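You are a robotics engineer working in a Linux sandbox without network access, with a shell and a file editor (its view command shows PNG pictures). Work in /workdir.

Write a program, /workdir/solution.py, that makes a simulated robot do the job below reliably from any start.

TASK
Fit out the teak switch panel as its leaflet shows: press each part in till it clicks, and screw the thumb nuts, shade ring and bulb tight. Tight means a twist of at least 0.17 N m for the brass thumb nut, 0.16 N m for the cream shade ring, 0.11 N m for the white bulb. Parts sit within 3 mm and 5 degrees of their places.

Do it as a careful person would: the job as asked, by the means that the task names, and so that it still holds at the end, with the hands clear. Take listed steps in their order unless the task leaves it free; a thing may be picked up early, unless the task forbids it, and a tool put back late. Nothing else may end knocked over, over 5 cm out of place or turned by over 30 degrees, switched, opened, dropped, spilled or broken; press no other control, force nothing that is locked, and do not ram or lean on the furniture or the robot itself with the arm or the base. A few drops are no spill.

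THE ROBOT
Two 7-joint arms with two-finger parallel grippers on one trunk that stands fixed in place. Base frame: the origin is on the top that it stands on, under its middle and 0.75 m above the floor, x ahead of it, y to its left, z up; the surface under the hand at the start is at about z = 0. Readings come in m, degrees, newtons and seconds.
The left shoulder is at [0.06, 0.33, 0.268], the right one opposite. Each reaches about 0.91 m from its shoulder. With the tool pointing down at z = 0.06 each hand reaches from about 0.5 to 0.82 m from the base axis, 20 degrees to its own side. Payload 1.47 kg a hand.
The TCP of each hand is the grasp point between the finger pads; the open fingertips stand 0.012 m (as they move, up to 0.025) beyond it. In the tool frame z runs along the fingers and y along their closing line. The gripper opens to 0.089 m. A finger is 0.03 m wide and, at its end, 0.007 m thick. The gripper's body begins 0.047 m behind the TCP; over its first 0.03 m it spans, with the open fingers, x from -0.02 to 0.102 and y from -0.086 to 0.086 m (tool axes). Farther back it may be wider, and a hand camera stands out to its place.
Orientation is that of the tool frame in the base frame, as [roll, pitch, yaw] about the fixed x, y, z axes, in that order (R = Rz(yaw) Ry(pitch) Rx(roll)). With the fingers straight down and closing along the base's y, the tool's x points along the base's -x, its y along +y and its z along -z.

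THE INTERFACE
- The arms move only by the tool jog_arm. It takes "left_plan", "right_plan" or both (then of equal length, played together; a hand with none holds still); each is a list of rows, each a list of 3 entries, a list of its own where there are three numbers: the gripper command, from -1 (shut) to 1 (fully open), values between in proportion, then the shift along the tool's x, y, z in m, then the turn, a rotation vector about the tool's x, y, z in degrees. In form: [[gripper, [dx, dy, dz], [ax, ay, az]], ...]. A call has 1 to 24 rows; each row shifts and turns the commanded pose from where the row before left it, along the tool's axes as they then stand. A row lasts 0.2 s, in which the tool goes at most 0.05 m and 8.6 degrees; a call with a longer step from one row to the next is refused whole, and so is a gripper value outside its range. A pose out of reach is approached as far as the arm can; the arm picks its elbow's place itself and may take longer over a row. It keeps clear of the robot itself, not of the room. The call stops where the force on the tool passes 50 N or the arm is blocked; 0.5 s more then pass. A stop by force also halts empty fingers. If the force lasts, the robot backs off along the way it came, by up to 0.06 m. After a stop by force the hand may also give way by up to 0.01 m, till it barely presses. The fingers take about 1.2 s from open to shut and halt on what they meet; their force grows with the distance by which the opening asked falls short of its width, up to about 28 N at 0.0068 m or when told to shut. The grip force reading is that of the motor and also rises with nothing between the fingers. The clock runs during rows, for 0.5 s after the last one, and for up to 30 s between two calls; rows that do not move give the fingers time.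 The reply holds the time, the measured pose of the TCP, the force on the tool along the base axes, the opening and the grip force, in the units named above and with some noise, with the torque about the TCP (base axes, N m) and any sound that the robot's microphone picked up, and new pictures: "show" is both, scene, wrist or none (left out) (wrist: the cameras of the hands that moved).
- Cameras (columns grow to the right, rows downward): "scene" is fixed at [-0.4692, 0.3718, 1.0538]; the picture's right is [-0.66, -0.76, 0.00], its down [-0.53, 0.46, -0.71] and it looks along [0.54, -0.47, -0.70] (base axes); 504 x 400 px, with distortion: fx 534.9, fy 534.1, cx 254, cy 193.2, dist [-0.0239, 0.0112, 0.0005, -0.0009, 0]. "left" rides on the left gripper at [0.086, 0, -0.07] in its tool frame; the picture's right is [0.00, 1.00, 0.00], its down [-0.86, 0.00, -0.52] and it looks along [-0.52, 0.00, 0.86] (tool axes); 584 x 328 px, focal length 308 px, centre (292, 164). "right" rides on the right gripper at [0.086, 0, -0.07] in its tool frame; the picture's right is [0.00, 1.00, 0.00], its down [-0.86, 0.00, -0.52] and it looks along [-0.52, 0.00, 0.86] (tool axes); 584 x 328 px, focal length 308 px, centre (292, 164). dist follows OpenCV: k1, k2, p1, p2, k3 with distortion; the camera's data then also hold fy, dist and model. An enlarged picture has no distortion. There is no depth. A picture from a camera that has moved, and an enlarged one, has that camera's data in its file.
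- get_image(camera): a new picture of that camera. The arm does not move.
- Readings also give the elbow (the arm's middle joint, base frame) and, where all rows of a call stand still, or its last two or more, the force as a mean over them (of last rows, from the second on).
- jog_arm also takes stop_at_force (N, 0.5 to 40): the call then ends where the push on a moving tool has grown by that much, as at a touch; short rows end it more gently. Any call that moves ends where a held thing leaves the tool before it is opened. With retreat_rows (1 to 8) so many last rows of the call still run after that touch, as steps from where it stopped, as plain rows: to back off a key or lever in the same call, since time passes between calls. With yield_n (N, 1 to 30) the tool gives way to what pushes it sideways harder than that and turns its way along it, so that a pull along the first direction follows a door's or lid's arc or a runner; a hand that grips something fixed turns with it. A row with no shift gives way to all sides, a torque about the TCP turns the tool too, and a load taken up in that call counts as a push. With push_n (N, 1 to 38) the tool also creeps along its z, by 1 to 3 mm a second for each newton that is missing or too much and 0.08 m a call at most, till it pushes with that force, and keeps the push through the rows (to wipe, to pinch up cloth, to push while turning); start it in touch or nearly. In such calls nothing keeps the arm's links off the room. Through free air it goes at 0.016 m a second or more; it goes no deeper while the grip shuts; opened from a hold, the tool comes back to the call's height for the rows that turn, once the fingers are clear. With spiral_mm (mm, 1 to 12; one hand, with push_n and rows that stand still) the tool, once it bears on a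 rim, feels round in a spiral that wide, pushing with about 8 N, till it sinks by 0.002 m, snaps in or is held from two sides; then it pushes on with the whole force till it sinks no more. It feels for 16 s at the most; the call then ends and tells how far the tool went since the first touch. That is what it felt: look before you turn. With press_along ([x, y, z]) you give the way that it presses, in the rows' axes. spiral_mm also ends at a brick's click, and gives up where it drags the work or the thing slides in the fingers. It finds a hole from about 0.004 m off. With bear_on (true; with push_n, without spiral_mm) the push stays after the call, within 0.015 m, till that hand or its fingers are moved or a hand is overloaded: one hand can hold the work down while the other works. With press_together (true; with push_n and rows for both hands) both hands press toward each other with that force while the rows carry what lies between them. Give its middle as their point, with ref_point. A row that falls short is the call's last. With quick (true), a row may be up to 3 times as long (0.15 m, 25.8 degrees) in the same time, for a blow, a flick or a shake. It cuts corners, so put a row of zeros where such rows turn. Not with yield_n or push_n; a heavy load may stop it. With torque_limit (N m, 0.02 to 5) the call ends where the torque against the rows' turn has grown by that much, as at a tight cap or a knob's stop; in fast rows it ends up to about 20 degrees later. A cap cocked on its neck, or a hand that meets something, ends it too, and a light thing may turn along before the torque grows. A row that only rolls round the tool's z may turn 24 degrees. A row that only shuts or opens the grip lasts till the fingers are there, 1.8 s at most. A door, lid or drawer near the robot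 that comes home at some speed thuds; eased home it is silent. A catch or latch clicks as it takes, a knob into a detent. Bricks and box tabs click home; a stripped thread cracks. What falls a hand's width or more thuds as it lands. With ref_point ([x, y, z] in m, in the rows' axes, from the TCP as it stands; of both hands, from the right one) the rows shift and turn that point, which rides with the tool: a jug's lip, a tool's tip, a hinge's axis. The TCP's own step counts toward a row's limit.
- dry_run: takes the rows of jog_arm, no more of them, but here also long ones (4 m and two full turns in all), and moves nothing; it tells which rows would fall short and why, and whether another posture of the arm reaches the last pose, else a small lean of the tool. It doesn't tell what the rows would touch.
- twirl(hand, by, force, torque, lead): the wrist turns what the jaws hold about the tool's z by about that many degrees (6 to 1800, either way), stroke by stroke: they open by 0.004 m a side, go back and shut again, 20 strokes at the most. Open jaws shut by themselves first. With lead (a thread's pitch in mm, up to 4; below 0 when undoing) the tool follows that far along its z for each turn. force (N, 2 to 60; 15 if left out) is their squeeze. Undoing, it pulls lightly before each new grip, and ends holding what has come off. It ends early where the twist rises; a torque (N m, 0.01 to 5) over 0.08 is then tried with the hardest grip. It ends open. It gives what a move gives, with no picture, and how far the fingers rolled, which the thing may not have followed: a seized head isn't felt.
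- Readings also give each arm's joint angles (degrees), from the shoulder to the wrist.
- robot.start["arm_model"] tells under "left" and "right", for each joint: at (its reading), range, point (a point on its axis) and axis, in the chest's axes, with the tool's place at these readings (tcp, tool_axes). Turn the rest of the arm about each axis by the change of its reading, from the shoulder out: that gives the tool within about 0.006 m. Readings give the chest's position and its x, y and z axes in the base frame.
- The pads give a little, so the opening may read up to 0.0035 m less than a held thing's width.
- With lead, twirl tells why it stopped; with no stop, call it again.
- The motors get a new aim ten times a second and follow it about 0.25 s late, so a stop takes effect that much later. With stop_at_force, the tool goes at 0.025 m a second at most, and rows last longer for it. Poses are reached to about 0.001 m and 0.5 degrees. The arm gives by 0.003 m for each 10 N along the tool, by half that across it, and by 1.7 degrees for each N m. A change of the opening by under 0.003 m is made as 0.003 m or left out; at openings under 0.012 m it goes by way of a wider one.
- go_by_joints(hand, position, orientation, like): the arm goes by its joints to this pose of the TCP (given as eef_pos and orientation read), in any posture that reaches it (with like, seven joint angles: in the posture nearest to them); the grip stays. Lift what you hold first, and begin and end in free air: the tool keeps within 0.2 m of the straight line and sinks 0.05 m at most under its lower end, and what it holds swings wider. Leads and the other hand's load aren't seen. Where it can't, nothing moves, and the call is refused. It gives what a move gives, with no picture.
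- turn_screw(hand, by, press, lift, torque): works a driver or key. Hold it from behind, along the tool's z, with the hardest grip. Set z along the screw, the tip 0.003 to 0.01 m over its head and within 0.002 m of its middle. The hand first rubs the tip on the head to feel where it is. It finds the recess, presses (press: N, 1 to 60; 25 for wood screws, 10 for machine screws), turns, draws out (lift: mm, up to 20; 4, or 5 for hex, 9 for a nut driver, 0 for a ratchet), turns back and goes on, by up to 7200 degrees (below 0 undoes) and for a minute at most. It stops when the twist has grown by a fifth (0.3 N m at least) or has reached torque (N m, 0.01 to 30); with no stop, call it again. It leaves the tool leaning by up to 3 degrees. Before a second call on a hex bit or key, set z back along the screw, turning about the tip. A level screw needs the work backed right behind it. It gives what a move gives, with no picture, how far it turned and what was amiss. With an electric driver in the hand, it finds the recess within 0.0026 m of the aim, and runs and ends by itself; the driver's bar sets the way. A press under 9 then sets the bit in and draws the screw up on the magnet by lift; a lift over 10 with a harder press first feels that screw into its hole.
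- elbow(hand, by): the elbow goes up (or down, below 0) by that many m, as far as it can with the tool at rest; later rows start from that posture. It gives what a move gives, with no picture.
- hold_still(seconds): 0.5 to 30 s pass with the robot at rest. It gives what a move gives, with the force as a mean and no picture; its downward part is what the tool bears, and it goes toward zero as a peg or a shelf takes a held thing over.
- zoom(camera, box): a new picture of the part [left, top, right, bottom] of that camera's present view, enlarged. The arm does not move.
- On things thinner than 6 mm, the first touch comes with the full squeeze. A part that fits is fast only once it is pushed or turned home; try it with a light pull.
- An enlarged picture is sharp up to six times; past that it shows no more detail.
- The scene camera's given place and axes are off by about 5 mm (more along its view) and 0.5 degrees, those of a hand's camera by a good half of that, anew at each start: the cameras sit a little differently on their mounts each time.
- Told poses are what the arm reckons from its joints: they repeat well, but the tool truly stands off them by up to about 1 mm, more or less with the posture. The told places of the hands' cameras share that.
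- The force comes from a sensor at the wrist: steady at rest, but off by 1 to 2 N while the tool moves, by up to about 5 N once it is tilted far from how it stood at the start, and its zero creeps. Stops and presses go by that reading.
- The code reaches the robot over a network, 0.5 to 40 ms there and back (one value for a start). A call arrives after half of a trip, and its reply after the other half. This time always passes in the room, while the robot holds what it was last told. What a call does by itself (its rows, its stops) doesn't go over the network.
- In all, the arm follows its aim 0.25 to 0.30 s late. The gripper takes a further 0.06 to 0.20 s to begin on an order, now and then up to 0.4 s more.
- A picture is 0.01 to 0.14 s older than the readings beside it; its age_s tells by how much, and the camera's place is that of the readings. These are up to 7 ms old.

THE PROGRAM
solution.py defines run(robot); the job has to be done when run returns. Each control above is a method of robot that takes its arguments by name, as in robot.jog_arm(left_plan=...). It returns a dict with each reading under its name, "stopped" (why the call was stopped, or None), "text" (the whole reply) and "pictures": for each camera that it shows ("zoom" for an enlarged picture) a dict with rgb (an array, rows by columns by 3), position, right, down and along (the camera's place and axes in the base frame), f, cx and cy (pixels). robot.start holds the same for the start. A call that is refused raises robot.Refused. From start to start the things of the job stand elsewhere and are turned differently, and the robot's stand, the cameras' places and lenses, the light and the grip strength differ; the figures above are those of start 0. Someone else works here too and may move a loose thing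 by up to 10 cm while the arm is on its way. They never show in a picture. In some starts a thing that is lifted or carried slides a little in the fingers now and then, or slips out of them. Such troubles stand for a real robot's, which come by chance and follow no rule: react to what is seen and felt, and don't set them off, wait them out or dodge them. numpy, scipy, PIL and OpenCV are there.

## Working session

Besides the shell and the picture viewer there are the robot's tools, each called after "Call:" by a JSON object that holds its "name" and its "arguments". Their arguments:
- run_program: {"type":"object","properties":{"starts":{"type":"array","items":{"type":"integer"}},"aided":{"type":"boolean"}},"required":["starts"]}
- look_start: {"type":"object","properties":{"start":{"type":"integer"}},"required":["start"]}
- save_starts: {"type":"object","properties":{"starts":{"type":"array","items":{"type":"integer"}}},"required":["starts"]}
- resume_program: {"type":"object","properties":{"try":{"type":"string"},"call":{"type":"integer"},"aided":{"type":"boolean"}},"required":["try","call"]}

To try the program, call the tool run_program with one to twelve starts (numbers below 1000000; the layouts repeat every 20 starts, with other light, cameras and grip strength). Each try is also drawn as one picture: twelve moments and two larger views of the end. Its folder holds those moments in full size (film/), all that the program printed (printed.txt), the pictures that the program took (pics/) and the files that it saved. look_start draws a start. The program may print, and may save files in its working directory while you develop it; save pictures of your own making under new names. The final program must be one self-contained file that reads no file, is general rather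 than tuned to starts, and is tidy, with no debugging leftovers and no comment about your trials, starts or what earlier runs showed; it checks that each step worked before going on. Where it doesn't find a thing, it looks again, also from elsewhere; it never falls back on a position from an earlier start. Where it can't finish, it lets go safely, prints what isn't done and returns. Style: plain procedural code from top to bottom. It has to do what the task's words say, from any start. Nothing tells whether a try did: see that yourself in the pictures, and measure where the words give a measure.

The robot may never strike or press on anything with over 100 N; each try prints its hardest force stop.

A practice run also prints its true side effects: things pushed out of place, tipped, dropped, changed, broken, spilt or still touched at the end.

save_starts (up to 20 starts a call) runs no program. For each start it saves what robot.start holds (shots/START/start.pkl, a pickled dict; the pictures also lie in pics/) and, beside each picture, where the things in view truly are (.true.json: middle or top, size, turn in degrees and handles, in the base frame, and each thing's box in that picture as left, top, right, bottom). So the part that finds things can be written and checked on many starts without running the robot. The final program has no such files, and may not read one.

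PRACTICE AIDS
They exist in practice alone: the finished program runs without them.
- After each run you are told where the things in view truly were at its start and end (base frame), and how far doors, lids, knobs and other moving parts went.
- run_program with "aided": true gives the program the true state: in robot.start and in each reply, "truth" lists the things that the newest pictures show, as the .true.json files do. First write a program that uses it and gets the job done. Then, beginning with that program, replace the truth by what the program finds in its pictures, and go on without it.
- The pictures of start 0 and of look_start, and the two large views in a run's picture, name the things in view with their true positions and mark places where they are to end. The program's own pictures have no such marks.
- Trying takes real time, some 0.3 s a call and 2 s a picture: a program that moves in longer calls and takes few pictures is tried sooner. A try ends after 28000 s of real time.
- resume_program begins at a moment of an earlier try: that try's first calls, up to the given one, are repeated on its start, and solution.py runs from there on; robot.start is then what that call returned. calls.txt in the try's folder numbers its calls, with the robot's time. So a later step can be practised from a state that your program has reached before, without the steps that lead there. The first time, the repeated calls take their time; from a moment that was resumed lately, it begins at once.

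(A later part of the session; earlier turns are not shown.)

Call:
{"name": "run_program", "arguments": {"starts": [110,11,13,16,19,112,118,104], "aided": true}}

```text
start 110: the program ran to its end; ended at 2022 s after 1381 calls; force stops 0; side effects: none; picture: runs/041_start110/film.png
truly, at the start (base frame, m): teak board middle [0.292, -0.258, 0.034], turned -88.0 degrees; cream cover strip middle [0.425, -0.22, 0.005], turned -90.0 degrees; red indicator module middle [0.363, -0.032, 0.022], turned 115.0 degrees; white switch module middle [0.057, -0.201, 0.022], turned -26.0 degrees; white switch module middle [0.115, -0.011, 0.022], turned -34.0 degrees; brown switch module middle [0.239, 0.117, 0.022], turned -51.0 degrees; white switch module middle [0.192, 0.188, 0.022], turned -50.0 degrees; brown switch module middle [0.111, -0.11, 0.022], turned -36.0 degrees; black bell push module middle [0.381, 0.025, 0.022], turned 63.0 degrees; brass thumb nut middle [0.33, 0.087, 0.009], turned 126.0 degrees; brass thumb nut middle [0.463, 0.2, 0.009], turned -151.0 degrees; porcelain fuse carrier middle [0.066, 0.162, 0.022], turned 102.0 degrees; porcelain fuse carrier middle [0.293, -0.036, 0.022], turned -75.0 degrees; white socket module middle [0.152, -0.426, 0.015], turned -95.0 degrees; brown socket module middle [0.19, -0.664, 0.015], turned -24.0 degrees; black charger middle [0.433, -0.35, 0.02], turned -32.0 degrees
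truly, at the end (base frame, m): teak board middle [0.291, -0.259, 0.034], turned -88.0 degrees; cream cover strip middle [0.246, -0.23, 0.051], turned -89.0 degrees; red indicator module middle [0.244, -0.143, 0.037], turned 91.0 degrees; white switch module middle [0.247, -0.259, 0.037], turned -89.0 degrees; white switch module middle [0.245, -0.172, 0.038], turned -88.0 degrees; brown switch module middle [0.248, -0.288, 0.037], turned -88.0 degrees; white switch module middle [0.245, -0.201, 0.038], turned -89.0 degrees; brown switch module middle [0.246, -0.23, 0.037], turned -88.0 degrees; black bell push module middle [0.248, -0.317, 0.037], turned 91.0 degrees; brass thumb nut middle [0.243, -0.117, 0.065], turned 106.0 degrees; brass thumb nut middle [0.249, -0.343, 0.065], turned -163.0 degrees; porcelain fuse carrier middle [0.327, -0.163, 0.038], turned 91.0 degrees; porcelain fuse carrier middle [0.326, -0.123, 0.038], turned -88.0 degrees; white socket module middle [0.328, -0.219, 0.031], turned 92.0 degrees; brown socket module middle [0.33, -0.283, 0.031], turned 92.0 degrees; black charger middle [0.328, -0.219, 0.06], turned -88.0 degrees
brown module: the fingers didn't get the brown module
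All parts are fitted.

start 11: the program ran to its end; ended at 1235 s after 710 calls; force stops 0; side effects: none; picture: runs/041_start11/film.png
truly, at the start (base frame, m): teak board middle [0.257, -0.354, 0.034], turned -88.0 degrees; cream cover strip middle [0.393, -0.325, 0.005], turned 89.0 degrees; red indicator module middle [0.386, 0.085, 0.022], turned -131.0 degrees; white switch module middle [0.201, -0.086, 0.022], turned 67.0 degrees; brown switch module middle [0.526, 0.054, 0.022], turned 144.0 degrees; white switch module middle [0.347, -0.119, 0.022], turned 39.0 degrees; brown switch module middle [0.262, -0.023, 0.022], turned -103.0 degrees; black bell push module middle [0.177, 0.046, 0.022], turned -56.0 degrees; brass thumb nut middle [0.457, -0.106, 0.009], turned -12.0 degrees; brass thumb nut middle [0.514, -0.034, 0.009], turned 77.0 degrees; porcelain fuse carrier middle [0.366, -0.033, 0.022], turned 133.0 degrees; white socket module middle [0.123, -0.648, 0.015], turned 160.0 degrees; brown socket module middle [0.022, -0.677, 0.015], turned 29.0 degrees; black charger middle [0.516, -0.655, 0.011], turned -136.0 degrees; green night light middle [0.363, -0.613, 0.031], turned 110.0 degrees; grey regulator module middle [0.079, -0.472, 0.021], turned 112.0 degrees
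truly, at the end (base frame, m): teak board middle [0.254, -0.353, 0.034], turned -89.0 degrees; cream cover strip middle [0.209, -0.324, 0.051], turned 91.0 degrees; red indicator module middle [0.208, -0.237, 0.037], turned 91.0 degrees; white switch module middle [0.209, -0.295, 0.037], turned 91.0 degrees; white switch module middle [0.21, -0.353, 0.038], turned -88.0 degrees; brown switch module middle [0.209, -0.324, 0.037], turned 91.0 degrees; white switch module middle [0.208, -0.266, 0.037], turned 91.0 degrees; brown switch module middle [0.21, -0.382, 0.038], turned 91.0 degrees; black bell push module middle [0.211, -0.411, 0.038], turned 91.0 degrees; brass thumb nut middle [0.207, -0.211, 0.065], turned 48.0 degrees; brass thumb nut middle [0.211, -0.437, 0.068], turned -76.0 degrees; porcelain fuse carrier middle [0.366, -0.033, 0.022], turned 133.0 degrees; white socket module middle [0.123, -0.648, 0.015], turned 160.0 degrees; brown socket module middle [0.022, -0.677, 0.015], turned 29.0 degrees; black charger middle [0.516, -0.655, 0.011], turned -136.0 degrees; green night light middle [0.363, -0.613, 0.031], turned 110.0 degrees
thumb nut: the fingers didn't get the thumb nut
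thumb nut: no hand gets at the thumb nut
thumb nut: no hand gets at the thumb nut
thumb nut: no hand gets at the thumb nut
thumb nut: no hand gets at the thumb nut
thumb nut: no hand gets at the thumb nut
thumb nut: no hand gets at the thumb nut
thumb nut: no hand gets at the thumb nut
thumb nut: no hand gets at the thumb nut
thumb nut: no hand gets at the thumb nut
thumb nut: no hand gets at the thumb nut
thumb nut: no hand gets at the thumb nut
thumb nut: no hand gets at the thumb nut
thumb nut: no hand gets at the thumb nut
Not done: thumb nut, fuse carrier, fuse carrier, white socket, brown socket, shade ring, regulator, bulb, knob, charger, night light

start 13: the program ran to its end; ended at 613 s after 554 calls; force stops 0; side effects: none; picture: runs/041_start13/film.png
truly, at the start (base frame, m): teak board middle [0.292, -0.222, 0.034], turned -87.0 degrees; cream cover strip middle [0.425, -0.22, 0.005], turned -90.0 degrees; red indicator module middle [0.129, 0.208, 0.022], turned 120.0 degrees; white switch module middle [0.261, 0.114, 0.022], turned -66.0 degrees; white switch module middle [0.37, 0.105, 0.022], turned -26.0 degrees; brown switch module middle [0.18, 0.149, 0.022], turned -86.0 degrees; white switch module middle [0.132, -0.189, 0.022], turned -13.0 degrees; brown switch module middle [0.222, 0.2, 0.022], turned -120.0 degrees; black bell push module middle [0.196, 0.001, 0.022], turned 3.0 degrees; brass thumb nut middle [0.086, -0.251, 0.009], turned 116.0 degrees; brass thumb nut middle [0.084, -0.158, 0.009], turned -74.0 degrees; porcelain fuse carrier middle [0.105, -0.013, 0.022], turned -102.0 degrees; porcelain fuse carrier middle [0.381, 0.034, 0.022], turned -174.0 degrees; brown socket module middle [0.343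, -0.65, 0.015], turned -174.0 degrees; black charger middle [0.255, -0.684, 0.011], turned 79.0 degrees; green night light middle [0.514, -0.534, 0.031], turned 109.0 degrees
truly, at the end (base frame, m): teak board middle [0.292, -0.222, 0.034], turned -87.0 degrees; cream cover strip middle [0.412, -0.172, 0.005], turned -90.0 degrees; red indicator module middle [0.241, -0.108, 0.037], turned -87.0 degrees; white switch module middle [0.247, -0.224, 0.037], turned -87.0 degrees; white switch module middle [0.243, -0.137, 0.038], turned 93.0 degrees; brown switch module middle [0.249, -0.253, 0.037], turned -87.0 degrees; white switch module middle [0.244, -0.166, 0.038], turned -87.0 degrees; brown switch module middle [0.246, -0.195, 0.038], turned -87.0 degrees; black bell push module middle [0.251, -0.281, 0.037], turned -87.0 degrees; brass thumb nut middle [0.086, -0.251, 0.009], turned 116.0 degrees; brass thumb nut middle [0.084, -0.158, 0.009], turned -74.0 degrees; porcelain fuse carrier middle [0.105, -0.013, 0.022], turned -102.0 degrees; porcelain fuse carrier middle [0.381, 0.034, 0.022], turned -174.0 degrees; brown socket module middle [0.343, -0.65, 0.015], turned -174.0 degrees; black charger middle [0.255, -0.684, 0.011], turned 79.0 degrees; green night light middle [0.514, -0.534, 0.031], turned 109.0 degrees
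cover strip: no fingertip gets to the cover strip
cover strip: no fingertip gets to the cover strip
cover strip: no fingertip gets to the cover strip
cover strip: no fingertip gets to the cover strip
cover strip: no fingertip gets to the cover strip
cover strip: no fingertip gets to the cover strip
cover strip: no fingertip gets to the cover strip
cover strip: no fingertip gets to the cover strip
cover strip: no fingertip gets to the cover strip
cover strip: no fingertip gets to the cover strip
cover strip: no fingertip gets to the cover strip
Not done: cover strip, thumb nut, thumb nut, fuse carrier, fuse carrier, white socket, brown socket, shade ring, regulator, bulb, knob, charger, night light

start 16: the program ran to its end; ended at 1895 s after 1285 calls; force stops 0; side effects: none; picture: runs/041_start16/film.png
truly, at the start (base frame, m): teak board middle [0.277, -0.258, 0.034], turned -89.0 degrees; cream cover strip middle [0.425, -0.197, 0.005], turned -93.0 degrees; red indicator module middle [0.052, -0.242, 0.022], turned 46.0 degrees; white switch module middle [0.436, 0.117, 0.022], turned -77.0 degrees; white switch module middle [0.059, 0.151, 0.022], turned -39.0 degrees; brown switch module middle [0.365, 0.089, 0.022], turned 85.0 degrees; white switch module middle [0.295, -0.02, 0.022], turned -15.0 degrees; brown switch module middle [0.124, 0.225, 0.022], turned 129.0 degrees; black bell push module middle [0.423, 0.024, 0.022], turned 68.0 degrees; brass thumb nut middle [0.61, 0.018, 0.009], turned -67.0 degrees; brass thumb nut middle [0.271, 0.203, 0.009], turned -57.0 degrees; porcelain fuse carrier middle [0.16, 0.013, 0.022], turned 82.0 degrees; porcelain fuse carrier middle [0.238, 0.072, 0.022], turned -144.0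 degrees; white socket module middle [0.13, -0.223, 0.015], turned -13.0 degrees; brown socket module middle [0.479, -0.517, 0.015], turned 42.0 degrees; black charger middle [0.36, -0.574, 0.011], turned -174.0 degrees
truly, at the end (base frame, m): teak board middle [0.276, -0.257, 0.034], turned -89.0 degrees; cream cover strip middle [0.23, -0.228, 0.051], turned -89.0 degrees; red indicator module middle [0.229, -0.14, 0.037], turned 91.0 degrees; white switch module middle [0.23, -0.198, 0.037], turned -89.0 degrees; white switch module middle [0.231, -0.256, 0.037], turned 91.0 degrees; brown switch module middle [0.231, -0.227, 0.037], turned 91.0 degrees; white switch module middle [0.23, -0.169, 0.037], turned 91.0 degrees; brown switch module middle [0.232, -0.285, 0.037], turned -89.0 degrees; black bell push module middle [0.232, -0.314, 0.037], turned 91.0 degrees; brass thumb nut middle [0.228, -0.114, 0.065], turned -89.0 degrees; brass thumb nut middle [0.232, -0.34, 0.065], turned -73.0 degrees; porcelain fuse carrier middle [0.312, -0.121, 0.038], turned 91.0 degrees; porcelain fuse carrier middle [0.313, -0.161, 0.038], turned 91.0 degrees; white socket module middle [0.313, -0.218, 0.031], turned -89.0 degrees; brown socket module middle [0.314, -0.282, 0.031], turned -89.0 degrees; black charger middle [0.313, -0.218, 0.06], turned -89.0 degrees
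All parts are fitted.

start 19: the program ran to its end; ended at 1762 s after 1205 calls; force stops 0; side effects: none; picture: runs/041_start19/film.png
truly, at the start (base frame, m): teak board middle [0.275, -0.35, 0.034], turned -90.0 degrees; cream cover strip middle [0.405, -0.305, 0.005], turned -88.0 degrees; red indicator module middle [0.094, -0.069, 0.022], turned -105.0 degrees; white switch module middle [0.458, 0.002, 0.022], turned -90.0 degrees; white switch module middle [0.291, -0.04, 0.022], turned -79.0 degrees; brown switch module middle [0.354, 0.121, 0.022], turned 124.0 degrees; white switch module middle [0.09, -0.179, 0.022], turned 116.0 degrees; brown switch module middle [0.156, 0.157, 0.022], turned 70.0 degrees; black bell push module middle [0.132, 0.042, 0.022], turned -147.0 degrees; brass thumb nut middle [0.59, -0.032, 0.009], turned 145.0 degrees; brass thumb nut middle [0.307, 0.012, 0.009], turned -104.0 degrees; porcelain fuse carrier middle [0.199, -0.05, 0.022], turned -119.0 degrees; porcelain fuse carrier middle [0.385, -0.087, 0.022], turned 39.0 degrees; white socket module middle [0.283, -0.556, 0.015], turned 174.0 degrees; brown socket module middle [0.302, -0.652, 0.015], turned -4.0 degrees; grey regulator module middle [0.339, -0.747, 0.021], turned 123.0 degrees
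truly, at the end (base frame, m): teak board middle [0.275, -0.349, 0.034], turned -90.0 degrees; cream cover strip middle [0.23, -0.319, 0.051], turned -90.0 degrees; red indicator module middle [0.231, -0.231, 0.037], turned -90.0 degrees; white switch module middle [0.23, -0.289, 0.037], turned -90.0 degrees; white switch module middle [0.23, -0.26, 0.037], turned -91.0 degrees; brown switch module middle [0.23, -0.318, 0.037], turned 90.0 degrees; white switch module middle [0.23, -0.347, 0.037], turned 89.0 degrees; brown switch module middle [0.23, -0.376, 0.037], turned 90.0 degrees; black bell push module middle [0.23, -0.405, 0.038], turned 90.0 degrees; brass thumb nut middle [0.23, -0.205, 0.065], turned -80.0 degrees; brass thumb nut middle [0.229, -0.431, 0.065], turned -178.0 degrees; porcelain fuse carrier middle [0.313, -0.254, 0.038], turned 90.0 degrees; porcelain fuse carrier middle [0.313, -0.214, 0.038], turned 90.0 degrees; white socket module middle [0.313, -0.311, 0.031], turned -90.0 degrees; brown socket module middle [0.312, -0.375, 0.031], turned -90.0 degrees; black charger middle [0.313, -0.311, 0.06], turned -90.0 degrees
All parts are fitted.

start 112: the program ran to its end; ended at 1871 s after 1341 calls; force stops 0; side effects: none; picture: runs/041_start112/film.png
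truly, at the start (base frame, m): teak board middle [0.282, -0.125, 0.034], turned -89.0 degrees; cream cover strip middle [0.421, -0.098, 0.005], turned -88.0 degrees; red indicator module middle [0.261, 0.088, 0.022], turned 55.0 degrees; white switch module middle [0.483, 0.095, 0.022], turned 104.0 degrees; white switch module middle [0.473, 0.179, 0.022], turned 29.0 degrees; brown switch module middle [0.341, 0.328, 0.022], turned -70.0 degrees; white switch module middle [0.081, -0.148, 0.022], turned 3.0 degrees; brown switch module middle [0.412, 0.062, 0.022], turned -99.0 degrees; black bell push module middle [0.171, 0.179, 0.022], turned 94.0 degrees; brass thumb nut middle [0.212, 0.298, 0.009], turned -83.0 degrees; brass thumb nut middle [0.203, 0.118, 0.009], turned -50.0 degrees; porcelain fuse carrier middle [0.411, 0.206, 0.022], turned -2.0 degrees; porcelain fuse carrier middle [0.105, 0.106, 0.022], turned 12.0 degrees; white socket module middle [0.492, -0.42, 0.015], turned -6.0 degrees; brown socket module middle [0.496, -0.515, 0.015], turned -40.0 degrees; black charger middle [0.453, -0.235, 0.018], turned 148.0 degrees
truly, at the end (base frame, m): teak board middle [0.282, -0.125, 0.034], turned -89.0 degrees; cream cover strip middle [0.237, -0.096, 0.051], turned -89.0 degrees; red indicator module middle [0.235, -0.009, 0.037], turned 91.0 degrees; white switch module middle [0.236, -0.038, 0.037], turned 91.0 degrees; white switch module middle [0.236, -0.067, 0.038], turned -89.0 degrees; brown switch module middle [0.238, -0.154, 0.037], turned -89.0 degrees; white switch module middle [0.237, -0.125, 0.038], turned -89.0 degrees; brown switch module middle [0.237, -0.096, 0.037], turned -89.0 degrees; black bell push module middle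 [0.238, -0.183, 0.038], turned 91.0 degrees; brass thumb nut middle [0.234, 0.017, 0.065], turned 23.0 degrees; brass thumb nut middle [0.238, -0.209, 0.065], turned -43.0 degrees; porcelain fuse carrier middle [0.318, 0.01, 0.038], turned -89.0 degrees; porcelain fuse carrier middle [0.319, -0.03, 0.038], turned -89.0 degrees; white socket module middle [0.319, -0.087, 0.031], turned -89.0 degrees; brown socket module middle [0.32, -0.151, 0.031], turned 91.0 degrees; black charger middle [0.319, -0.087, 0.06], turned -89.0 degrees
red module: the fingers didn't get the red module
cover strip: the fingers didn't get the charger
cover strip: the fingers didn't get the charger
All parts are fitted.

start 118: the program ran to its end; ended at 1875 s after 1298 calls; force stops 0; side effects: none; picture: runs/041_start118/film.png
truly, at the start (base frame, m): teak board middle [0.296, -0.252, 0.034], turned -94.0 degrees; cream cover strip middle [0.444, -0.301, 0.005], turned 88.0 degrees; red indicator module middle [0.009, -0.165, 0.022], turned 72.0 degrees; white switch module middle [0.411, 0.062, 0.022], turned -141.0 degrees; white switch module middle [0.011, 0.121, 0.022], turned 50.0 degrees; brown switch module middle [0.105, 0.005, 0.022], turned 134.0 degrees; brown switch module middle [0.079, -0.225, 0.022], turned -7.0 degrees; black bell push module middle [0.239, 0.029, 0.022], turned -126.0 degrees; brass thumb nut middle [0.38, -0.006, 0.009], turned -148.0 degrees; porcelain fuse carrier middle [0.336, 0.05, 0.022], turned 74.0 degrees; porcelain fuse carrier middle [0.443, 0.176, 0.022], turned 177.0 degrees; white socket module middle [0.322, -0.628, 0.015], turned 104.0 degrees; brown socket module middle [0.072, -0.535, 0.015],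 turned -157.0 degrees; black charger middle [0.154, -0.679, 0.011], turned -135.0 degrees; green night light middle [0.477, -0.376, 0.02], turned -22.0 degrees; grey regulator module middle [0.455, -0.655, 0.021], turned 105.0 degrees
truly, at the end (base frame, m): teak board middle [0.296, -0.252, 0.034], turned -94.0 degrees; cream cover strip middle [0.253, -0.218, 0.051], turned 86.0 degrees; red indicator module middle [0.259, -0.132, 0.037], turned -94.0 degrees; white switch module middle [0.257, -0.161, 0.037], turned -94.0 degrees; white switch module middle [0.251, -0.248, 0.037], turned 87.0 degrees; brown switch module middle [0.253, -0.219, 0.037], turned -93.0 degrees; white switch module middle [0.255, -0.19, 0.037], turned -93.0 degrees; brown switch module middle [0.25, -0.277, 0.037], turned 86.0 degrees; black bell push module middle [0.248, -0.306, 0.037], turned -94.0 degrees; brass thumb nut middle [0.26, -0.106, 0.065], turned 154.0 degrees; brass thumb nut middle [0.246, -0.332, 0.065], turned -19.0 degrees; porcelain fuse carrier middle [0.343, -0.119, 0.039], turned 86.0 degrees; porcelain fuse carrier middle [0.34, -0.159, 0.038], turned 86.0 degrees; white socket module middle [0.336, -0.216, 0.031], turned -94.0 degrees; brown socket module middle [0.332, -0.28, 0.031], turned -94.0 degrees; black charger middle [0.336, -0.216, 0.06], turned -94.0 degrees
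brown module: the fingers didn't get the brown module
cover strip: the fingers didn't get the night light
All parts are fitted.

start 104: the program ran to its end; ended at 1896 s after 1346 calls; force stops 0; side effects: none; picture: runs/041_start104/film.png
truly, at the start (base frame, m): teak board middle [0.269, -0.022, 0.034], turned -92.0 degrees; cream cover strip middle [0.44, -0.02, 0.005], turned -92.0 degrees; red indicator module middle [0.082, 0.245, 0.022], turned 32.0 degrees; white switch module middle [0.09, 0.051, 0.022], turned 47.0 degrees; white switch module middle [0.534, 0.204, 0.022], turned 76.0 degrees; brown switch module middle [0.262, 0.212, 0.022], turned 105.0 degrees; white switch module middle [0.188, 0.185, 0.022], turned -67.0 degrees; brown switch module middle [0.176, 0.33, 0.022], turned 171.0 degrees; black bell push module middle [0.338, 0.303, 0.022], turned -75.0 degrees; brass thumb nut middle [0.395, 0.16, 0.009], turned -43.0 degrees; brass thumb nut middle [0.418, 0.235, 0.009], turned -38.0 degrees; porcelain fuse carrier middle [0.167, 0.413, 0.022], turned -121.0 degrees; porcelain fuse carrier middle [0.244, 0.281, 0.022], turned 30.0 degrees; white socket module middle [0.29, -0.451, 0.015], turned -140.0 degrees; black charger middle [0.071, -0.223, 0.011], turned -156.0 degrees; green night light middle [0.46, -0.214, 0.013], turned -28.0 degrees
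truly, at the end (base frame, m): teak board middle [0.268, -0.021, 0.034], turned -92.0 degrees; cream cover strip middle [0.225, 0.011, 0.051], turned 88.0 degrees; red indicator module middle [0.229, 0.098, 0.037], turned -92.0 degrees; white switch module middle [0.226, 0.04, 0.037], turned -93.0 degrees; white switch module middle [0.227, 0.069, 0.038], turned 88.0 degrees; brown switch module middle [0.225, 0.011, 0.038], turned 88.0 degrees; white switch module middle [0.224, -0.018, 0.038], turned -92.0 degrees; brown switch module middle [0.222, -0.047, 0.037], turned 88.0 degrees; black bell push module middle [0.222, -0.076, 0.037], turned -92.0 degrees; brass thumb nut middle [0.22, -0.102, 0.065], turned -121.0 degrees; brass thumb nut middle [0.229, 0.124, 0.065], turned -59.0 degrees; porcelain fuse carrier middle [0.311, 0.072, 0.038], turned 88.0 degrees; porcelain fuse carrier middle [0.312, 0.112, 0.038], turned 88.0 degrees; white socket module middle [0.308, 0.015, 0.031], turned -92.0 degrees; brown socket module middle [0.305, -0.049, 0.031], turned 88.0 degrees; black charger middle [0.308, 0.016, 0.06], turned -92.0 degrees
cover strip: the cover strip didn't come up
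night light: the arm was stopped over the table
All parts are fitted.
```

```bash
cd /workdir/runs; grep -n "thumb nut" 041_start11/log.txt | head -5; awk '/===== \(.thumb nut/{n++} n==2' 041_start11/log.txt | cut -c1-220 | head -70
```

```text
99:SPOT [ 0.457 -0.104  0.015] ('thumb nut', 0.7)
100:SPOT [ 0.514 -0.033  0.015] ('thumb nut', 0.71)
113:SPOT [0.289 0.24  0.015] ('thumb nut', 0.42)
168:THING thumb nut [ 0.458 -0.106  0.009] 1.0 0.7 
169:THING thumb nut [ 0.514 -0.033  0.009] 1.0 0.71 
===== ('thumb nut', (83, -45, 56)) 792 41
  t794 go_ l 271.2 206.8 149.7 | 179.9 -30.8 60.1 F 0.1 0.6 -0.4 T -0.06 0.03 0.01 g 0.0315 0.1 q 42 -32 12 162 -24 64 125   
  t796 jog l 271.0 206.8 130.9 | -179.8 -31.0 60.0 F -0.2 0.2 -0.3 T -0.01 -0.02 -0.01 g 0.0861 0.1 q 41 -30 13 163 -25 61 127   
  t796 jog l 271.1 206.7 131.1 | -179.9 -31.0 60.0 F -0.2 0.2 -0.3 T -0.02 0.00 0.00 g 0.0884 0.2 q 41 -30 13 163 -25 61 127   
SHOT 62
SPOT [0.287 0.303 0.015] ('white module', 0.54)
SPOT [0.29  0.182 0.015] None
SPOT [0.214 0.24  0.015] None
SPOT [0.29  0.239 0.015] ('thumb nut', 0.41)
LOOK thumb nut [0.29  0.241 0.012] [('white module', 0.54, 1.0, [-0.0, 68.0, 10.0], [('knob', 0.45)]), ('thumb nut', 0.41, 1.0, [1.0, -1.0, -3.0], [])]
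  t798 jog l 271.0 206.5 272.2 | -179.9 -30.9 60.0 F -0.3 0.1 -0.3 T -0.01 -0.01 0.00 g 0.0884 0.0 q 42 -41 12 147 -21 86 114   
  t799 jog l 271.0 206.4 272.1 | -179.9 -31.0 60.0 F -0.2 0.2 -0.4 T -0.01 -0.01 0.01 g 0.0884 0.0 q 42 -41 12 147 -21 86 114   
SHOT 63
SPOT [0.29  0.297 0.015] ('knob', 0.45)
SPOT [0.291 0.179 0.015] ('knob', 0.35)
SPOT [0.361 0.18  0.015] ('knob', 0.32)
SPOT [0.292 0.356 0.015] ('white module', 0.37)
SPOT [0.405 0.266 0.015] ('fuse carrier', 0.3)
SPOT [0.211 0.299 0.015] None
SPOT [0.212 0.19  0.015] None
SPOT [0.211 0.24  0.015] None
SPOT [0.286 0.38  0.015] ('knob', 0.43)
SPOT [0.291 0.24  0.015] ('thumb nut', 0.4)
SPOT [0.426 0.268 0.015] None
  t805 go_ l 308.9 78.9 300.3 | -179.9 -30.9 -90.1 F -0.5 -0.2 -0.4 T -0.02 -0.04 0.06 g 0.0884 0.0 q 38 -40 -6 147 26 57 -68   
  t806 jog l 308.8 78.9 300.2 | -179.9 -30.9 -90.1 F -0.4 -0.1 -0.3 T -0.02 -0.03 0.05 g 0.0884 0.1 q 38 -40 -6 147 26 57 -68   
  t807 jog l 308.8 78.9 300.1 | -179.9 -30.9 -90.1 F -0.3 -0.2 -0.3 T -0.01 -0.02 0.04 g 0.0884 0.1 q 38 -40 -6 147 26 57 -68   
SHOT 64
  t809 go_ l 309.1 309.2 299.4 | -179.9 -30.8 -89.9 F -0.2 -0.3 -0.5 T -0.02 -0.01 0.03 g 0.0884 0.0 q -11 -42 -9 144 24 88 -110   
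  t810 jog l 309.3 308.7 299.4 | -180.0 -30.7 -89.9 F -0.2 -0.3 -0.4 T -0.01 0.00 0.03 g 0.0884 0.1 q -11 -42 -9 144 23 88 -110   
  t810 jog l 309.2 308.7 299.4 | -180.0 -30.7 -89.9 F -0.2 -0.4 -0.5 T -0.01 -0.01 0.03 g 0.0884 0.1 q -11 -42 -9 144 23 88 -110   
SHOT 65
  t812 go_ l 309.1 539.5 299.6 | -180.0 -30.9 -89.9 F -0.1 -0.6 -0.5 T 0.03 0.01 0.03 g 0.0884 0.0 q -46 -10 -7 117 17 99 -144   
  t813 jog l 309.0 539.1 299.7 | -179.9 -31.0 -90.0 F -0.3 -0.3 -0.3 T 0.01 -0.01 0.03 g 0.0884 0.1 q -46 -10 -7 117 17 99 -144   
  t814 jog l 309.0 539.2 299.8 | -179.9 -31.0 -90.0 F -0.2 -0.4 -0.4 T 0.02 -0.01 0.04 g 0.0884 0.1 q -46 -10 -7 117 17 99 -144   
SHOT 66
  t818 go_ l 115.7 645.2 359.8 | 180.0 0.0 80.0 F -0.3 0.0 -0.4 T -0.02 -0.02 0.02 g 0.0884 0.0 q -77 -30 -2 123 -1 87 1   
  t818 jog l 116.0 645.3 360.1 | 179.9 0.0 80.0 F -0.3 0.0 -0.4 T -0.01 -0.02 0.01 g 0.0884 0.1 q -77 -30 -2 123 -1 87 1   
  t820 go_ l -275.3 727.7 299.6 | 179.9 0.2 130.0 F -0.3 -0.1 -0.5 T -0.01 -0.02 0.01 g 0.0884 0.1 q -127 8 -4 95 1 77 -1   
  t823 go_ r 115.4 -646.1 360.8 | 180.0 -0.1 -80.2 F 0.0 -0.4 -1.1 T 0.06 -0.01 -0.03 g 0.0888 0.0 q -78 -30 -2 123 -1 87 1   
  t827 go_ r 310.6 -133.8 297.8 | -179.8 -31.0 -90.1 F -0.2 -1.9 -1.5 T 0.13 -0.04 -0.01 g 0.0888 0.0 q 49 -12 4 119 -18 98 144   
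  t828 jog r 310.6 -133.8 297.7 | -179.8 -31.0 -90.1 F -0.1 -1.7 -1.5 T 0.11 -0.03 -0.01 g 0.0888 0.0 q 49 -12 4 119 -18 98 144   
  t829 jog r 310.6 -133.8 297.7 | -179.8 -31.0 -90.1 F -0.1 -1.7 -1.5 T 0.11 -0.02 -0.01 g 0.0888 0.0 q 49 -12 4 119 -18 98 144   
SHOT 67
  t831 go_ r 311.8 -362.9 297.2 | 179.7 -31.1 -90.0 F -0.3 -1.7 -1.5 T 0.11 -0.04 0.01 g 0.0888 0.1 q 13 -42 6 144 -26 88 110   
  t832 jog r 311.8 -362.9 297.3 | 179.7 -31.1 -90.1 F -0.2 -1.9 -1.3 T 0.14 -0.03 0.00 g 0.0888 0.0 q 13 -42 6 144 -26 88 110   
  t833 jog r 311.8 -362.9 297.2 | 179.7 -31.1 -90.1 F -0.3 -1.6 -1.4 T 0.10 -0.04 0.00 g 0.0888 0.1 q 13 -42 6 144 -26 88 110   
SHOT 68
  t835 go_ r 311.2 -583.0 297.7 | 179.8 -30.8 -90.0 F -0.1 -2.1 -1.2 T 0.17 -0.02 -0.01 g 0.0888 0.2 q -38 -39 6 147 -27 57 69   
  t836 jog r 311.5 -582.8 297.2 | 179.8 -30.9 -90.0 F -0.1 -1.6 -1.2 T 0.11 -0.02 0.00 g 0.0888 0.0 q -38 -39 6 147 -27 57 69   
  t837 jog r 311.5 -582.8 297.3 | 179.8 -30.9 -90.0 F -0.2 -1.7 -1.3 T 0.12 -0.02 0.00 g 0.0888 0.0 q -38 -39 6 147 -27 57 69   
SHOT 69
  t838 go_ r 311.4 -803.4 296.6 | 179.9 -30.6 -90.1 F -0.2 -1.9 -1.4 T 0.16 -0.03 -0.01 g 0.0888 0.1 q -63 -6 6 122 -24 40 48   
  t839 jog r 311.7 -802.9 297.0 | 180.0 -30.8 -90.0 F -0.3 -1.7 -1.2 T 0.14 -0.04 0.00 g 0.0888 0.0 q -63 -7 6 123 -24 40 48   
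  t840 jog r 311.7 -803.0 297.0 | 180.0 -30.8 -90.0 F -0.4 -1.7 -1.5 T 0.11 -0.05 0.01 g 0.0888 0.0 q -63 -7 6 123 -24 40 48   
SHOT 70
SPOT [ 0.36  -0.608  0.015] ('night light', 0.78)
SPOT [ 0.37  -0.028  0.015] ('fuse carrier', 0.73)
SPOT [0.404 0.266 0.015] ('bulb', 0.33)
SPOT [ 0.25  -0.772  0.015] ('bulb', 0.71)
SPOT [0.29  0.179 0.015] ('knob', 0.27)
SPOT [0.29  0.294 0.015] ('white module', 0.59)
SPOT [0.36  0.18  0.015] None
SPOT [ 0.438 -0.51   0.015] ('knob', 0.74)
SPOT [ 0.14  -0.644  0.015] ('white socket', 0.81)
SPOT [ 0.502 -0.646  0.015] ('charger', 0.71)
SPOT [ 0.513 -0.033  0.015] ('thumb nut', 0.74)
SPOT [ 0.107 -0.061  0.015] ('fuse carrier', 0.72)
SPOT [ 0.083 -0.463  0.015] ('regulator', 0.44)
SPOT [0.211 0.19  0.015] None
```

```bash
cd /workdir/runs; awk '/===== \(.cover strip/{n++} n==1' 041_start13/log.txt | cut -c1-220 | head -70
```

```text
===== ('cover strip', (-30, -45, 46)) 444 53
  t446 jog l 406.2 -191.8 198.8 | 179.8 -31.0 -60.1 F -1.0 -1.7 1.7 T 0.33 -0.07 0.11 g 0.089 0.1 q 62 15 -5 116 10 18 -12   ['head pan, tilt: [-29.4, 62.8]']
  t447 jog l 405.9 -191.8 198.9 | 179.9 -31.0 -60.2 F -1.1 -1.6 1.9 T 0.34 -0.07 0.13 g 0.089 0.0 q 62 15 -5 116 10 18 -12   ['head pan, tilt: [-29.4, 62.8]']
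SHOT 52
  t464 jog l 405.8 -191.8 198.7 | 179.9 -31.0 -60.2 F -0.9 -1.7 1.8 T 0.35 -0.05 0.12 g 0.0 16.9 q 62 15 -5 116 10 18 -12   ['head pan, tilt: [-29.4, 62.8]']
  t467 go_ l 424.8 -220.5 149.8 | 179.9 0.1 -179.8 F -0.2 -0.4 0.0 T 0.06 -0.02 -0.01 g 0.0 16.6 q 54 43 4 68 -3 69 -122   ['head pan, tilt: [-29.4, 62.8]']
  t468 jog l 424.7 -220.9 91.4 | 179.8 0.0 -179.8 F -0.2 -0.7 -0.1 T 0.09 -0.03 0.00 g 0.0 16.1 q 54 46 4 72 -4 62 -121   ['head pan, tilt: [-29.4, 62.8]']
  t472 jog l 424.9 -221.1 34.3 | 179.9 0.0 -179.8 F 0.0 0.1 1.0 T 0.06 0.03 -0.02 g 0.0 17.2 q 54 51 3 74 -3 55 -122 {'stop_at_force': 4} STOP ['head pan, tilt: [-29.4, 62.8]']
DRAG cover strip left [-0.008  0.014  0.   ] 0 True
  t473 jog l 425.4 -221.8 34.2 | -179.9 0.1 -179.8 F -0.4 0.1 5.4 T 0.07 0.08 -0.03 g 0.0 20.0 q 54 51 3 74 -3 55 -122 {'push_n': 6, 'yield_n': 1}  ['head pan, tilt: [-29.4, 62.8]']
  t475 jog l 417.5 -208.5 34.4 | -179.7 0.2 -179.7 F 0.9 -1.7 5.7 T 0.04 0.08 0.00 g 0.0 20.1 q 54 47 4 80 -3 52 -122 {'push_n': 6}  ['head pan, tilt: [-29.4, 62.8]']
  t476 jog l 416.6 -206.6 69.7 | 179.9 0.1 -179.8 F 0.0 -0.3 0.0 T 0.05 0.00 -0.01 g 0.0 16.7 q 54 44 4 80 -4 56 -121   ['head pan, tilt: [-29.4, 62.8]']
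SETTLE 0.0051 0.4
  t476 jog l 416.9 -206.4 69.0 | 179.9 0.1 -179.8 F -0.2 -0.3 -0.1 T 0.06 -0.03 -0.01 g 0.0 16.2 q 54 44 4 80 -4 56 -121   ['head pan, tilt: [-29.4, 62.8]']
  t477 jog l 417.1 -208.3 74.2 | -179.7 -0.1 -179.7 F 0.1 -0.2 0.0 T 0.04 0.01 -0.02 g 0.0 17.1 q 53 44 4 80 -3 57 -122   ['head pan, tilt: [-29.4, 62.8]']
  t479 jog l 417.4 -209.5 149.5 | -179.7 -0.3 -179.8 F 0.0 -0.2 0.0 T 0.03 0.00 -0.01 g 0.0883 0.2 q 53 39 6 74 -3 66 -122   ['head pan, tilt: [-29.4, 62.8]']
  t480 go_ l 440.6 -181.4 200.1 | -179.9 -30.8 -139.9 F 0.2 0.3 -2.2 T -0.14 0.15 -0.01 g 0.089 0.0 q 36 38 10 73 26 74 -104   ['head pan, tilt: [-29.4, 62.8]']
  t481 jog l 440.8 -181.8 199.2 | -179.9 -30.9 -140.0 F 0.5 0.4 -2.5 T -0.16 0.20 -0.02 g 0.089 0.0 q 36 38 10 73 26 74 -104   ['head pan, tilt: [-29.4, 62.8]']
  t482 jog l 440.7 -181.7 199.3 | -179.9 -30.9 -140.0 F 0.4 0.3 -2.6 T -0.16 0.19 -0.01 g 0.089 0.0 q 36 38 10 73 26 74 -104   ['head pan, tilt: [-29.4, 62.8]']
SHOT 53
SETBACK cover strip no fingertip gets to the cover strip
  t488 jog l 441.1 -183.3 199.5 | -179.9 -30.8 -140.0 F 0.5 0.3 -2.5 T -0.16 0.20 -0.01 g 0.089 0.1 q 36 38 10 73 26 74 -104   ['head pan, tilt: [-29.4, 62.8]']
  t489 jog l 441.1 -183.2 199.5 | -179.9 -30.8 -140.0 F 0.5 0.4 -2.5 T -0.17 0.21 -0.01 g 0.089 0.2 q 36 38 10 73 26 74 -104   ['head pan, tilt: [-29.4, 62.8]']
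SHOT 54
  t496 jog l 441.1 -183.2 199.3 | 180.0 -30.8 -140.0 F 0.5 0.4 -2.5 T -0.18 0.22 -0.01 g 0.0 18.5 q 36 38 10 73 26 74 -104   ['head pan, tilt: [-29.4, 62.8]']
  t499 go_ l 417.2 -208.5 150.4 | -180.0 -0.2 -90.2 F -0.1 -0.4 0.2 T 0.08 -0.01 -0.01 g 0.0 18.6 q 55 39 2 75 -2 66 -33   ['head pan, tilt: [-29.4, 62.8]']
  t500 jog l 417.2 -208.8 92.1 | 179.9 -0.2 -90.2 F -0.3 -0.4 -0.1 T 0.05 -0.05 -0.01 g 0.0 18.8 q 54 42 3 79 -2 59 -33   ['head pan, tilt: [-29.4, 62.8]']
  t504 jog l 417.2 -209.1 34.1 | 179.9 -0.2 -90.2 F 0.0 -0.3 0.6 T 0.07 0.00 -0.01 g 0.0 18.9 q 54 48 3 80 -2 52 -32 {'stop_at_force': 4} STOP ['head pan, tilt: [-29.4, 62.8]']
DRAG cover strip left [-0.005  0.009  0.   ] 0 True
  t505 jog l 417.9 -209.6 34.3 | -179.9 -0.3 -90.2 F -1.2 0.5 6.7 T 0.18 0.02 0.01 g 0.0 19.9 q 54 48 3 80 -2 52 -32 {'push_n': 6, 'yield_n': 1}  ['head pan, tilt: [-29.4, 62.8]']
  t506 jog l 412.8 -202.0 34.2 | -179.8 -0.5 -90.2 F 1.4 -1.8 5.7 T 0.13 -0.02 -0.02 g 0.0 19.9 q 54 45 3 84 -3 50 -32 {'push_n': 6}  ['head pan, tilt: [-29.4, 62.8]']
  t508 jog l 411.8 -199.3 69.6 | 179.9 -0.1 -90.2 F -0.2 -0.5 -0.1 T 0.08 -0.03 -0.01 g 0.0 19.0 q 54 42 3 83 -3 55 -32   ['head pan, tilt: [-29.4, 62.8]']
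SETTLE 0.0054 0.5
  t508 jog l 411.7 -199.3 69.3 | 179.8 0.0 -90.2 F -0.2 -0.5 0.0 T 0.09 -0.03 0.00 g 0.0 18.6 q 54 42 3 83 -3 55 -32   ['head pan, tilt: [-29.4, 62.8]']
  t509 jog l 413.0 -202.7 74.2 | -179.7 -0.3 -90.2 F 0.0 -0.4 -0.1 T 0.05 0.01 -0.01 g 0.0 18.4 q 54 42 3 82 -3 55 -32   ['head pan, tilt: [-29.4, 62.8]']
  t510 jog l 412.6 -202.6 149.9 | -179.9 -0.2 -90.1 F 0.0 0.0 -0.5 T 0.01 0.01 0.00 g 0.0803 0.0 q 54 37 4 78 -3 65 -32   ['head pan, tilt: [-29.4, 62.8]']
  t512 go_ l 391.5 -171.4 199.9 | 179.8 -31.2 -59.8 F -1.1 -1.7 1.8 T 0.35 -0.07 0.12 g 0.0883 0.1 q 54 10 2 122 5 16 -8   ['head pan, tilt: [-29.4, 62.8]']
  t513 jog l 391.7 -171.6 199.7 | 179.8 -31.1 -59.9 F -1.0 -1.7 1.8 T 0.35 -0.07 0.12 g 0.0883 0.1 q 54 10 2 122 5 16 -8   ['head pan, tilt: [-29.4, 62.8]']
  t514 jog l 391.7 -171.6 199.7 | 179.8 -31.1 -59.9 F -1.0 -1.7 1.8 T 0.34 -0.07 0.12 g 0.0883 0.0 q 54 10 2 122 5 16 -8   ['head pan, tilt: [-29.4, 62.8]']
SHOT 55
  t524 jog l 391.7 -171.6 199.6 | 179.8 -31.1 -59.9 F -0.9 -1.9 1.9 T 0.38 -0.04 0.12 g 0.0 14.9 q 54 10 2 122 5 16 -8   ['head pan, tilt: [-29.4, 62.8]']
  t526 go_ l 412.8 -202.3 150.4 | -180.0 0.0 -60.1 F -0.2 -0.6 -0.2 T 0.08 -0.02 -0.02 g 0.0 14.6 q 56 37 0 77 -0 65 -4   ['head pan, tilt: [-29.4, 62.8]']
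  t527 jog l 413.1 -201.9 91.9 | -179.9 0.0 -60.1 F 0.1 -0.5 -0.1 T 0.07 0.02 -0.01 g 0.0 14.0 q 56 41 1 81 -1 58 -3   ['head pan, tilt: [-29.4, 62.8]']
  t531 jog l 413.4 -202.1 34.3 | -179.9 0.0 -60.1 F -0.3 -0.3 0.7 T 0.08 0.00 -0.01 g 0.0 15.1 q 56 46 1 83 -1 51 -3 {'stop_at_force': 4} STOP ['head pan, tilt: [-29.4, 62.8]']
DRAG cover strip left [0.   0.03 0.  ] 0 True
  t532 jog l 414.0 -203.2 34.3 | -179.9 -0.1 -60.1 F -1.1 1.3 7.2 T 0.17 0.07 -0.03 g 0.0 19.7 q 56 46 1 82 -1 51 -3 {'push_n': 6, 'yield_n': 1}  ['head pan, tilt: [-29.4, 62.8]']
  t534 jog l 412.6 -173.2 34.2 | -180.0 -0.3 -60.2 F 0.5 -2.1 4.6 T 0.09 0.03 -0.02 g 0.0 20.2 q 54 41 1 91 -1 47 -5 {'push_n': 6}  ['head pan, tilt: [-29.4, 62.8]']
  t535 jog l 412.2 -171.1 69.8 | -179.9 -0.1 -60.1 F 0.1 -0.3 0.0 T 0.04 0.01 -0.02 g 0.0 14.7 q 54 37 1 91 -1 52 -4   ['head pan, tilt: [-29.4, 62.8]']
SETTLE 0.0049 0.2
  t536 jog l 412.2 -171.2 69.8 | -179.9 0.0 -60.1 F 0.1 -0.2 0.1 T 0.03 0.01 -0.01 g 0.0 14.9 q 54 38 1 91 -1 52 -4   ['head pan, tilt: [-29.4, 62.8]']
  t537 jog l 412.5 -173.0 74.3 | -179.9 0.0 -60.1 F 0.1 -0.3 -0.1 T 0.05 0.01 -0.02 g 0.0 14.0 q 54 37 1 90 -1 52 -4   ['head pan, tilt: [-29.4, 62.8]']
  t538 jog l 412.2 -172.5 149.3 | 179.7 0.0 -60.1 F -0.5 0.1 -0.4 T 0.01 -0.06 -0.01 g 0.0816 0.0 q 53 32 2 86 -1 62 -5   ['head pan, tilt: [-29.4, 62.8]']
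  t540 go_ l 392.7 -144.0 199.1 | -179.9 -31.0 -60.2 F -0.9 -1.7 1.9 T 0.34 -0.03 0.11 g 0.089 0.0 q 49 7 6 127 8 16 -12   ['head pan, tilt: [-29.4, 62.8]']
  t541 jog l 392.6 -144.4 199.5 | -179.9 -31.0 -60.2 F -0.9 -1.7 1.9 T 0.34 -0.04 0.11 g 0.089 0.0 q 49 7 6 127 8 16 -12   ['head pan, tilt: [-29.4, 62.8]']
  t542 jog l 392.6 -144.4 199.4 | -179.9 -31.0 -60.2 F -0.9 -1.6 2.0 T 0.34 -0.03 0.10 g 0.089 0.1 q 49 7 6 127 8 16 -12   ['head pan, tilt: [-29.4, 62.8]']
SHOT 56
SETBACK cover strip no fingertip gets to the cover strip
  t547 jog l 391.6 -143.9 199.4 | -180.0 -31.0 -59.7 F -0.9 -1.6 1.8 T 0.33 -0.05 0.11 g 0.089 0.0 q 50 7 6 127 7 16 -11   ['head pan, tilt: [-29.4, 62.8]']
  t548 jog l 391.7 -144.0 199.5 | -180.0 -31.0 -59.7 F -1.0 -1.7 1.8 T 0.34 -0.05 0.12 g 0.089 0.1 q 50 7 6 127 7 16 -11   ['head pan, tilt: [-29.4, 62.8]']
SHOT 57
SETBACK cover strip no fingertip gets to the cover strip
  t553 jog l 391.7 -144.0 199.5 | 180.0 -31.0 -60.2 F -1.0 -1.6 1.8 T 0.33 -0.05 0.12 g 0.089 0.1 q 49 7 6 127 8 16 -12   ['head pan, tilt: [-29.4, 62.8]']
  t554 jog l 391.7 -144.0 199.4 | -179.9 -31.0 -60.2 F -0.9 -1.5 1.9 T 0.33 -0.04 0.10 g 0.089 0.0 q 49 7 6 127 8 16 -12   ['head pan, tilt: [-29.4, 62.8]']
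SHOT 58
SETBACK cover strip no fingertip gets to the cover strip
  t560 jog l 391.7 -144.0 199.4 | -179.9 -31.0 -60.2 F -1.0 -1.4 1.8 T 0.32 -0.06 0.11 g 0.089 0.1 q 49 7 6 127 8 16 -12   ['head pan, tilt: [-29.4, 62.8]']
  t560 jog l 391.7 -144.0 199.4 | -179.9 -31.0 -60.2 F -1.0 -1.4 1.8 T 0.32 -0.06 0.11 g 0.089 0.1 q 49 7 6 127 8 16 -12   ['head pan, tilt: [-29.4, 62.8]']
SHOT 59
SETBACK cover strip no fingertip gets to the cover strip
  t566 jog l 392.6 -144.5 199.4 | 180.0 -31.0 -60.2 F -0.9 -1.5 2.0 T 0.33 -0.03 0.11 g 0.089 0.0 q 49 7 6 127 8 16 -12   ['head pan, tilt: [-29.4, 62.8]']
```

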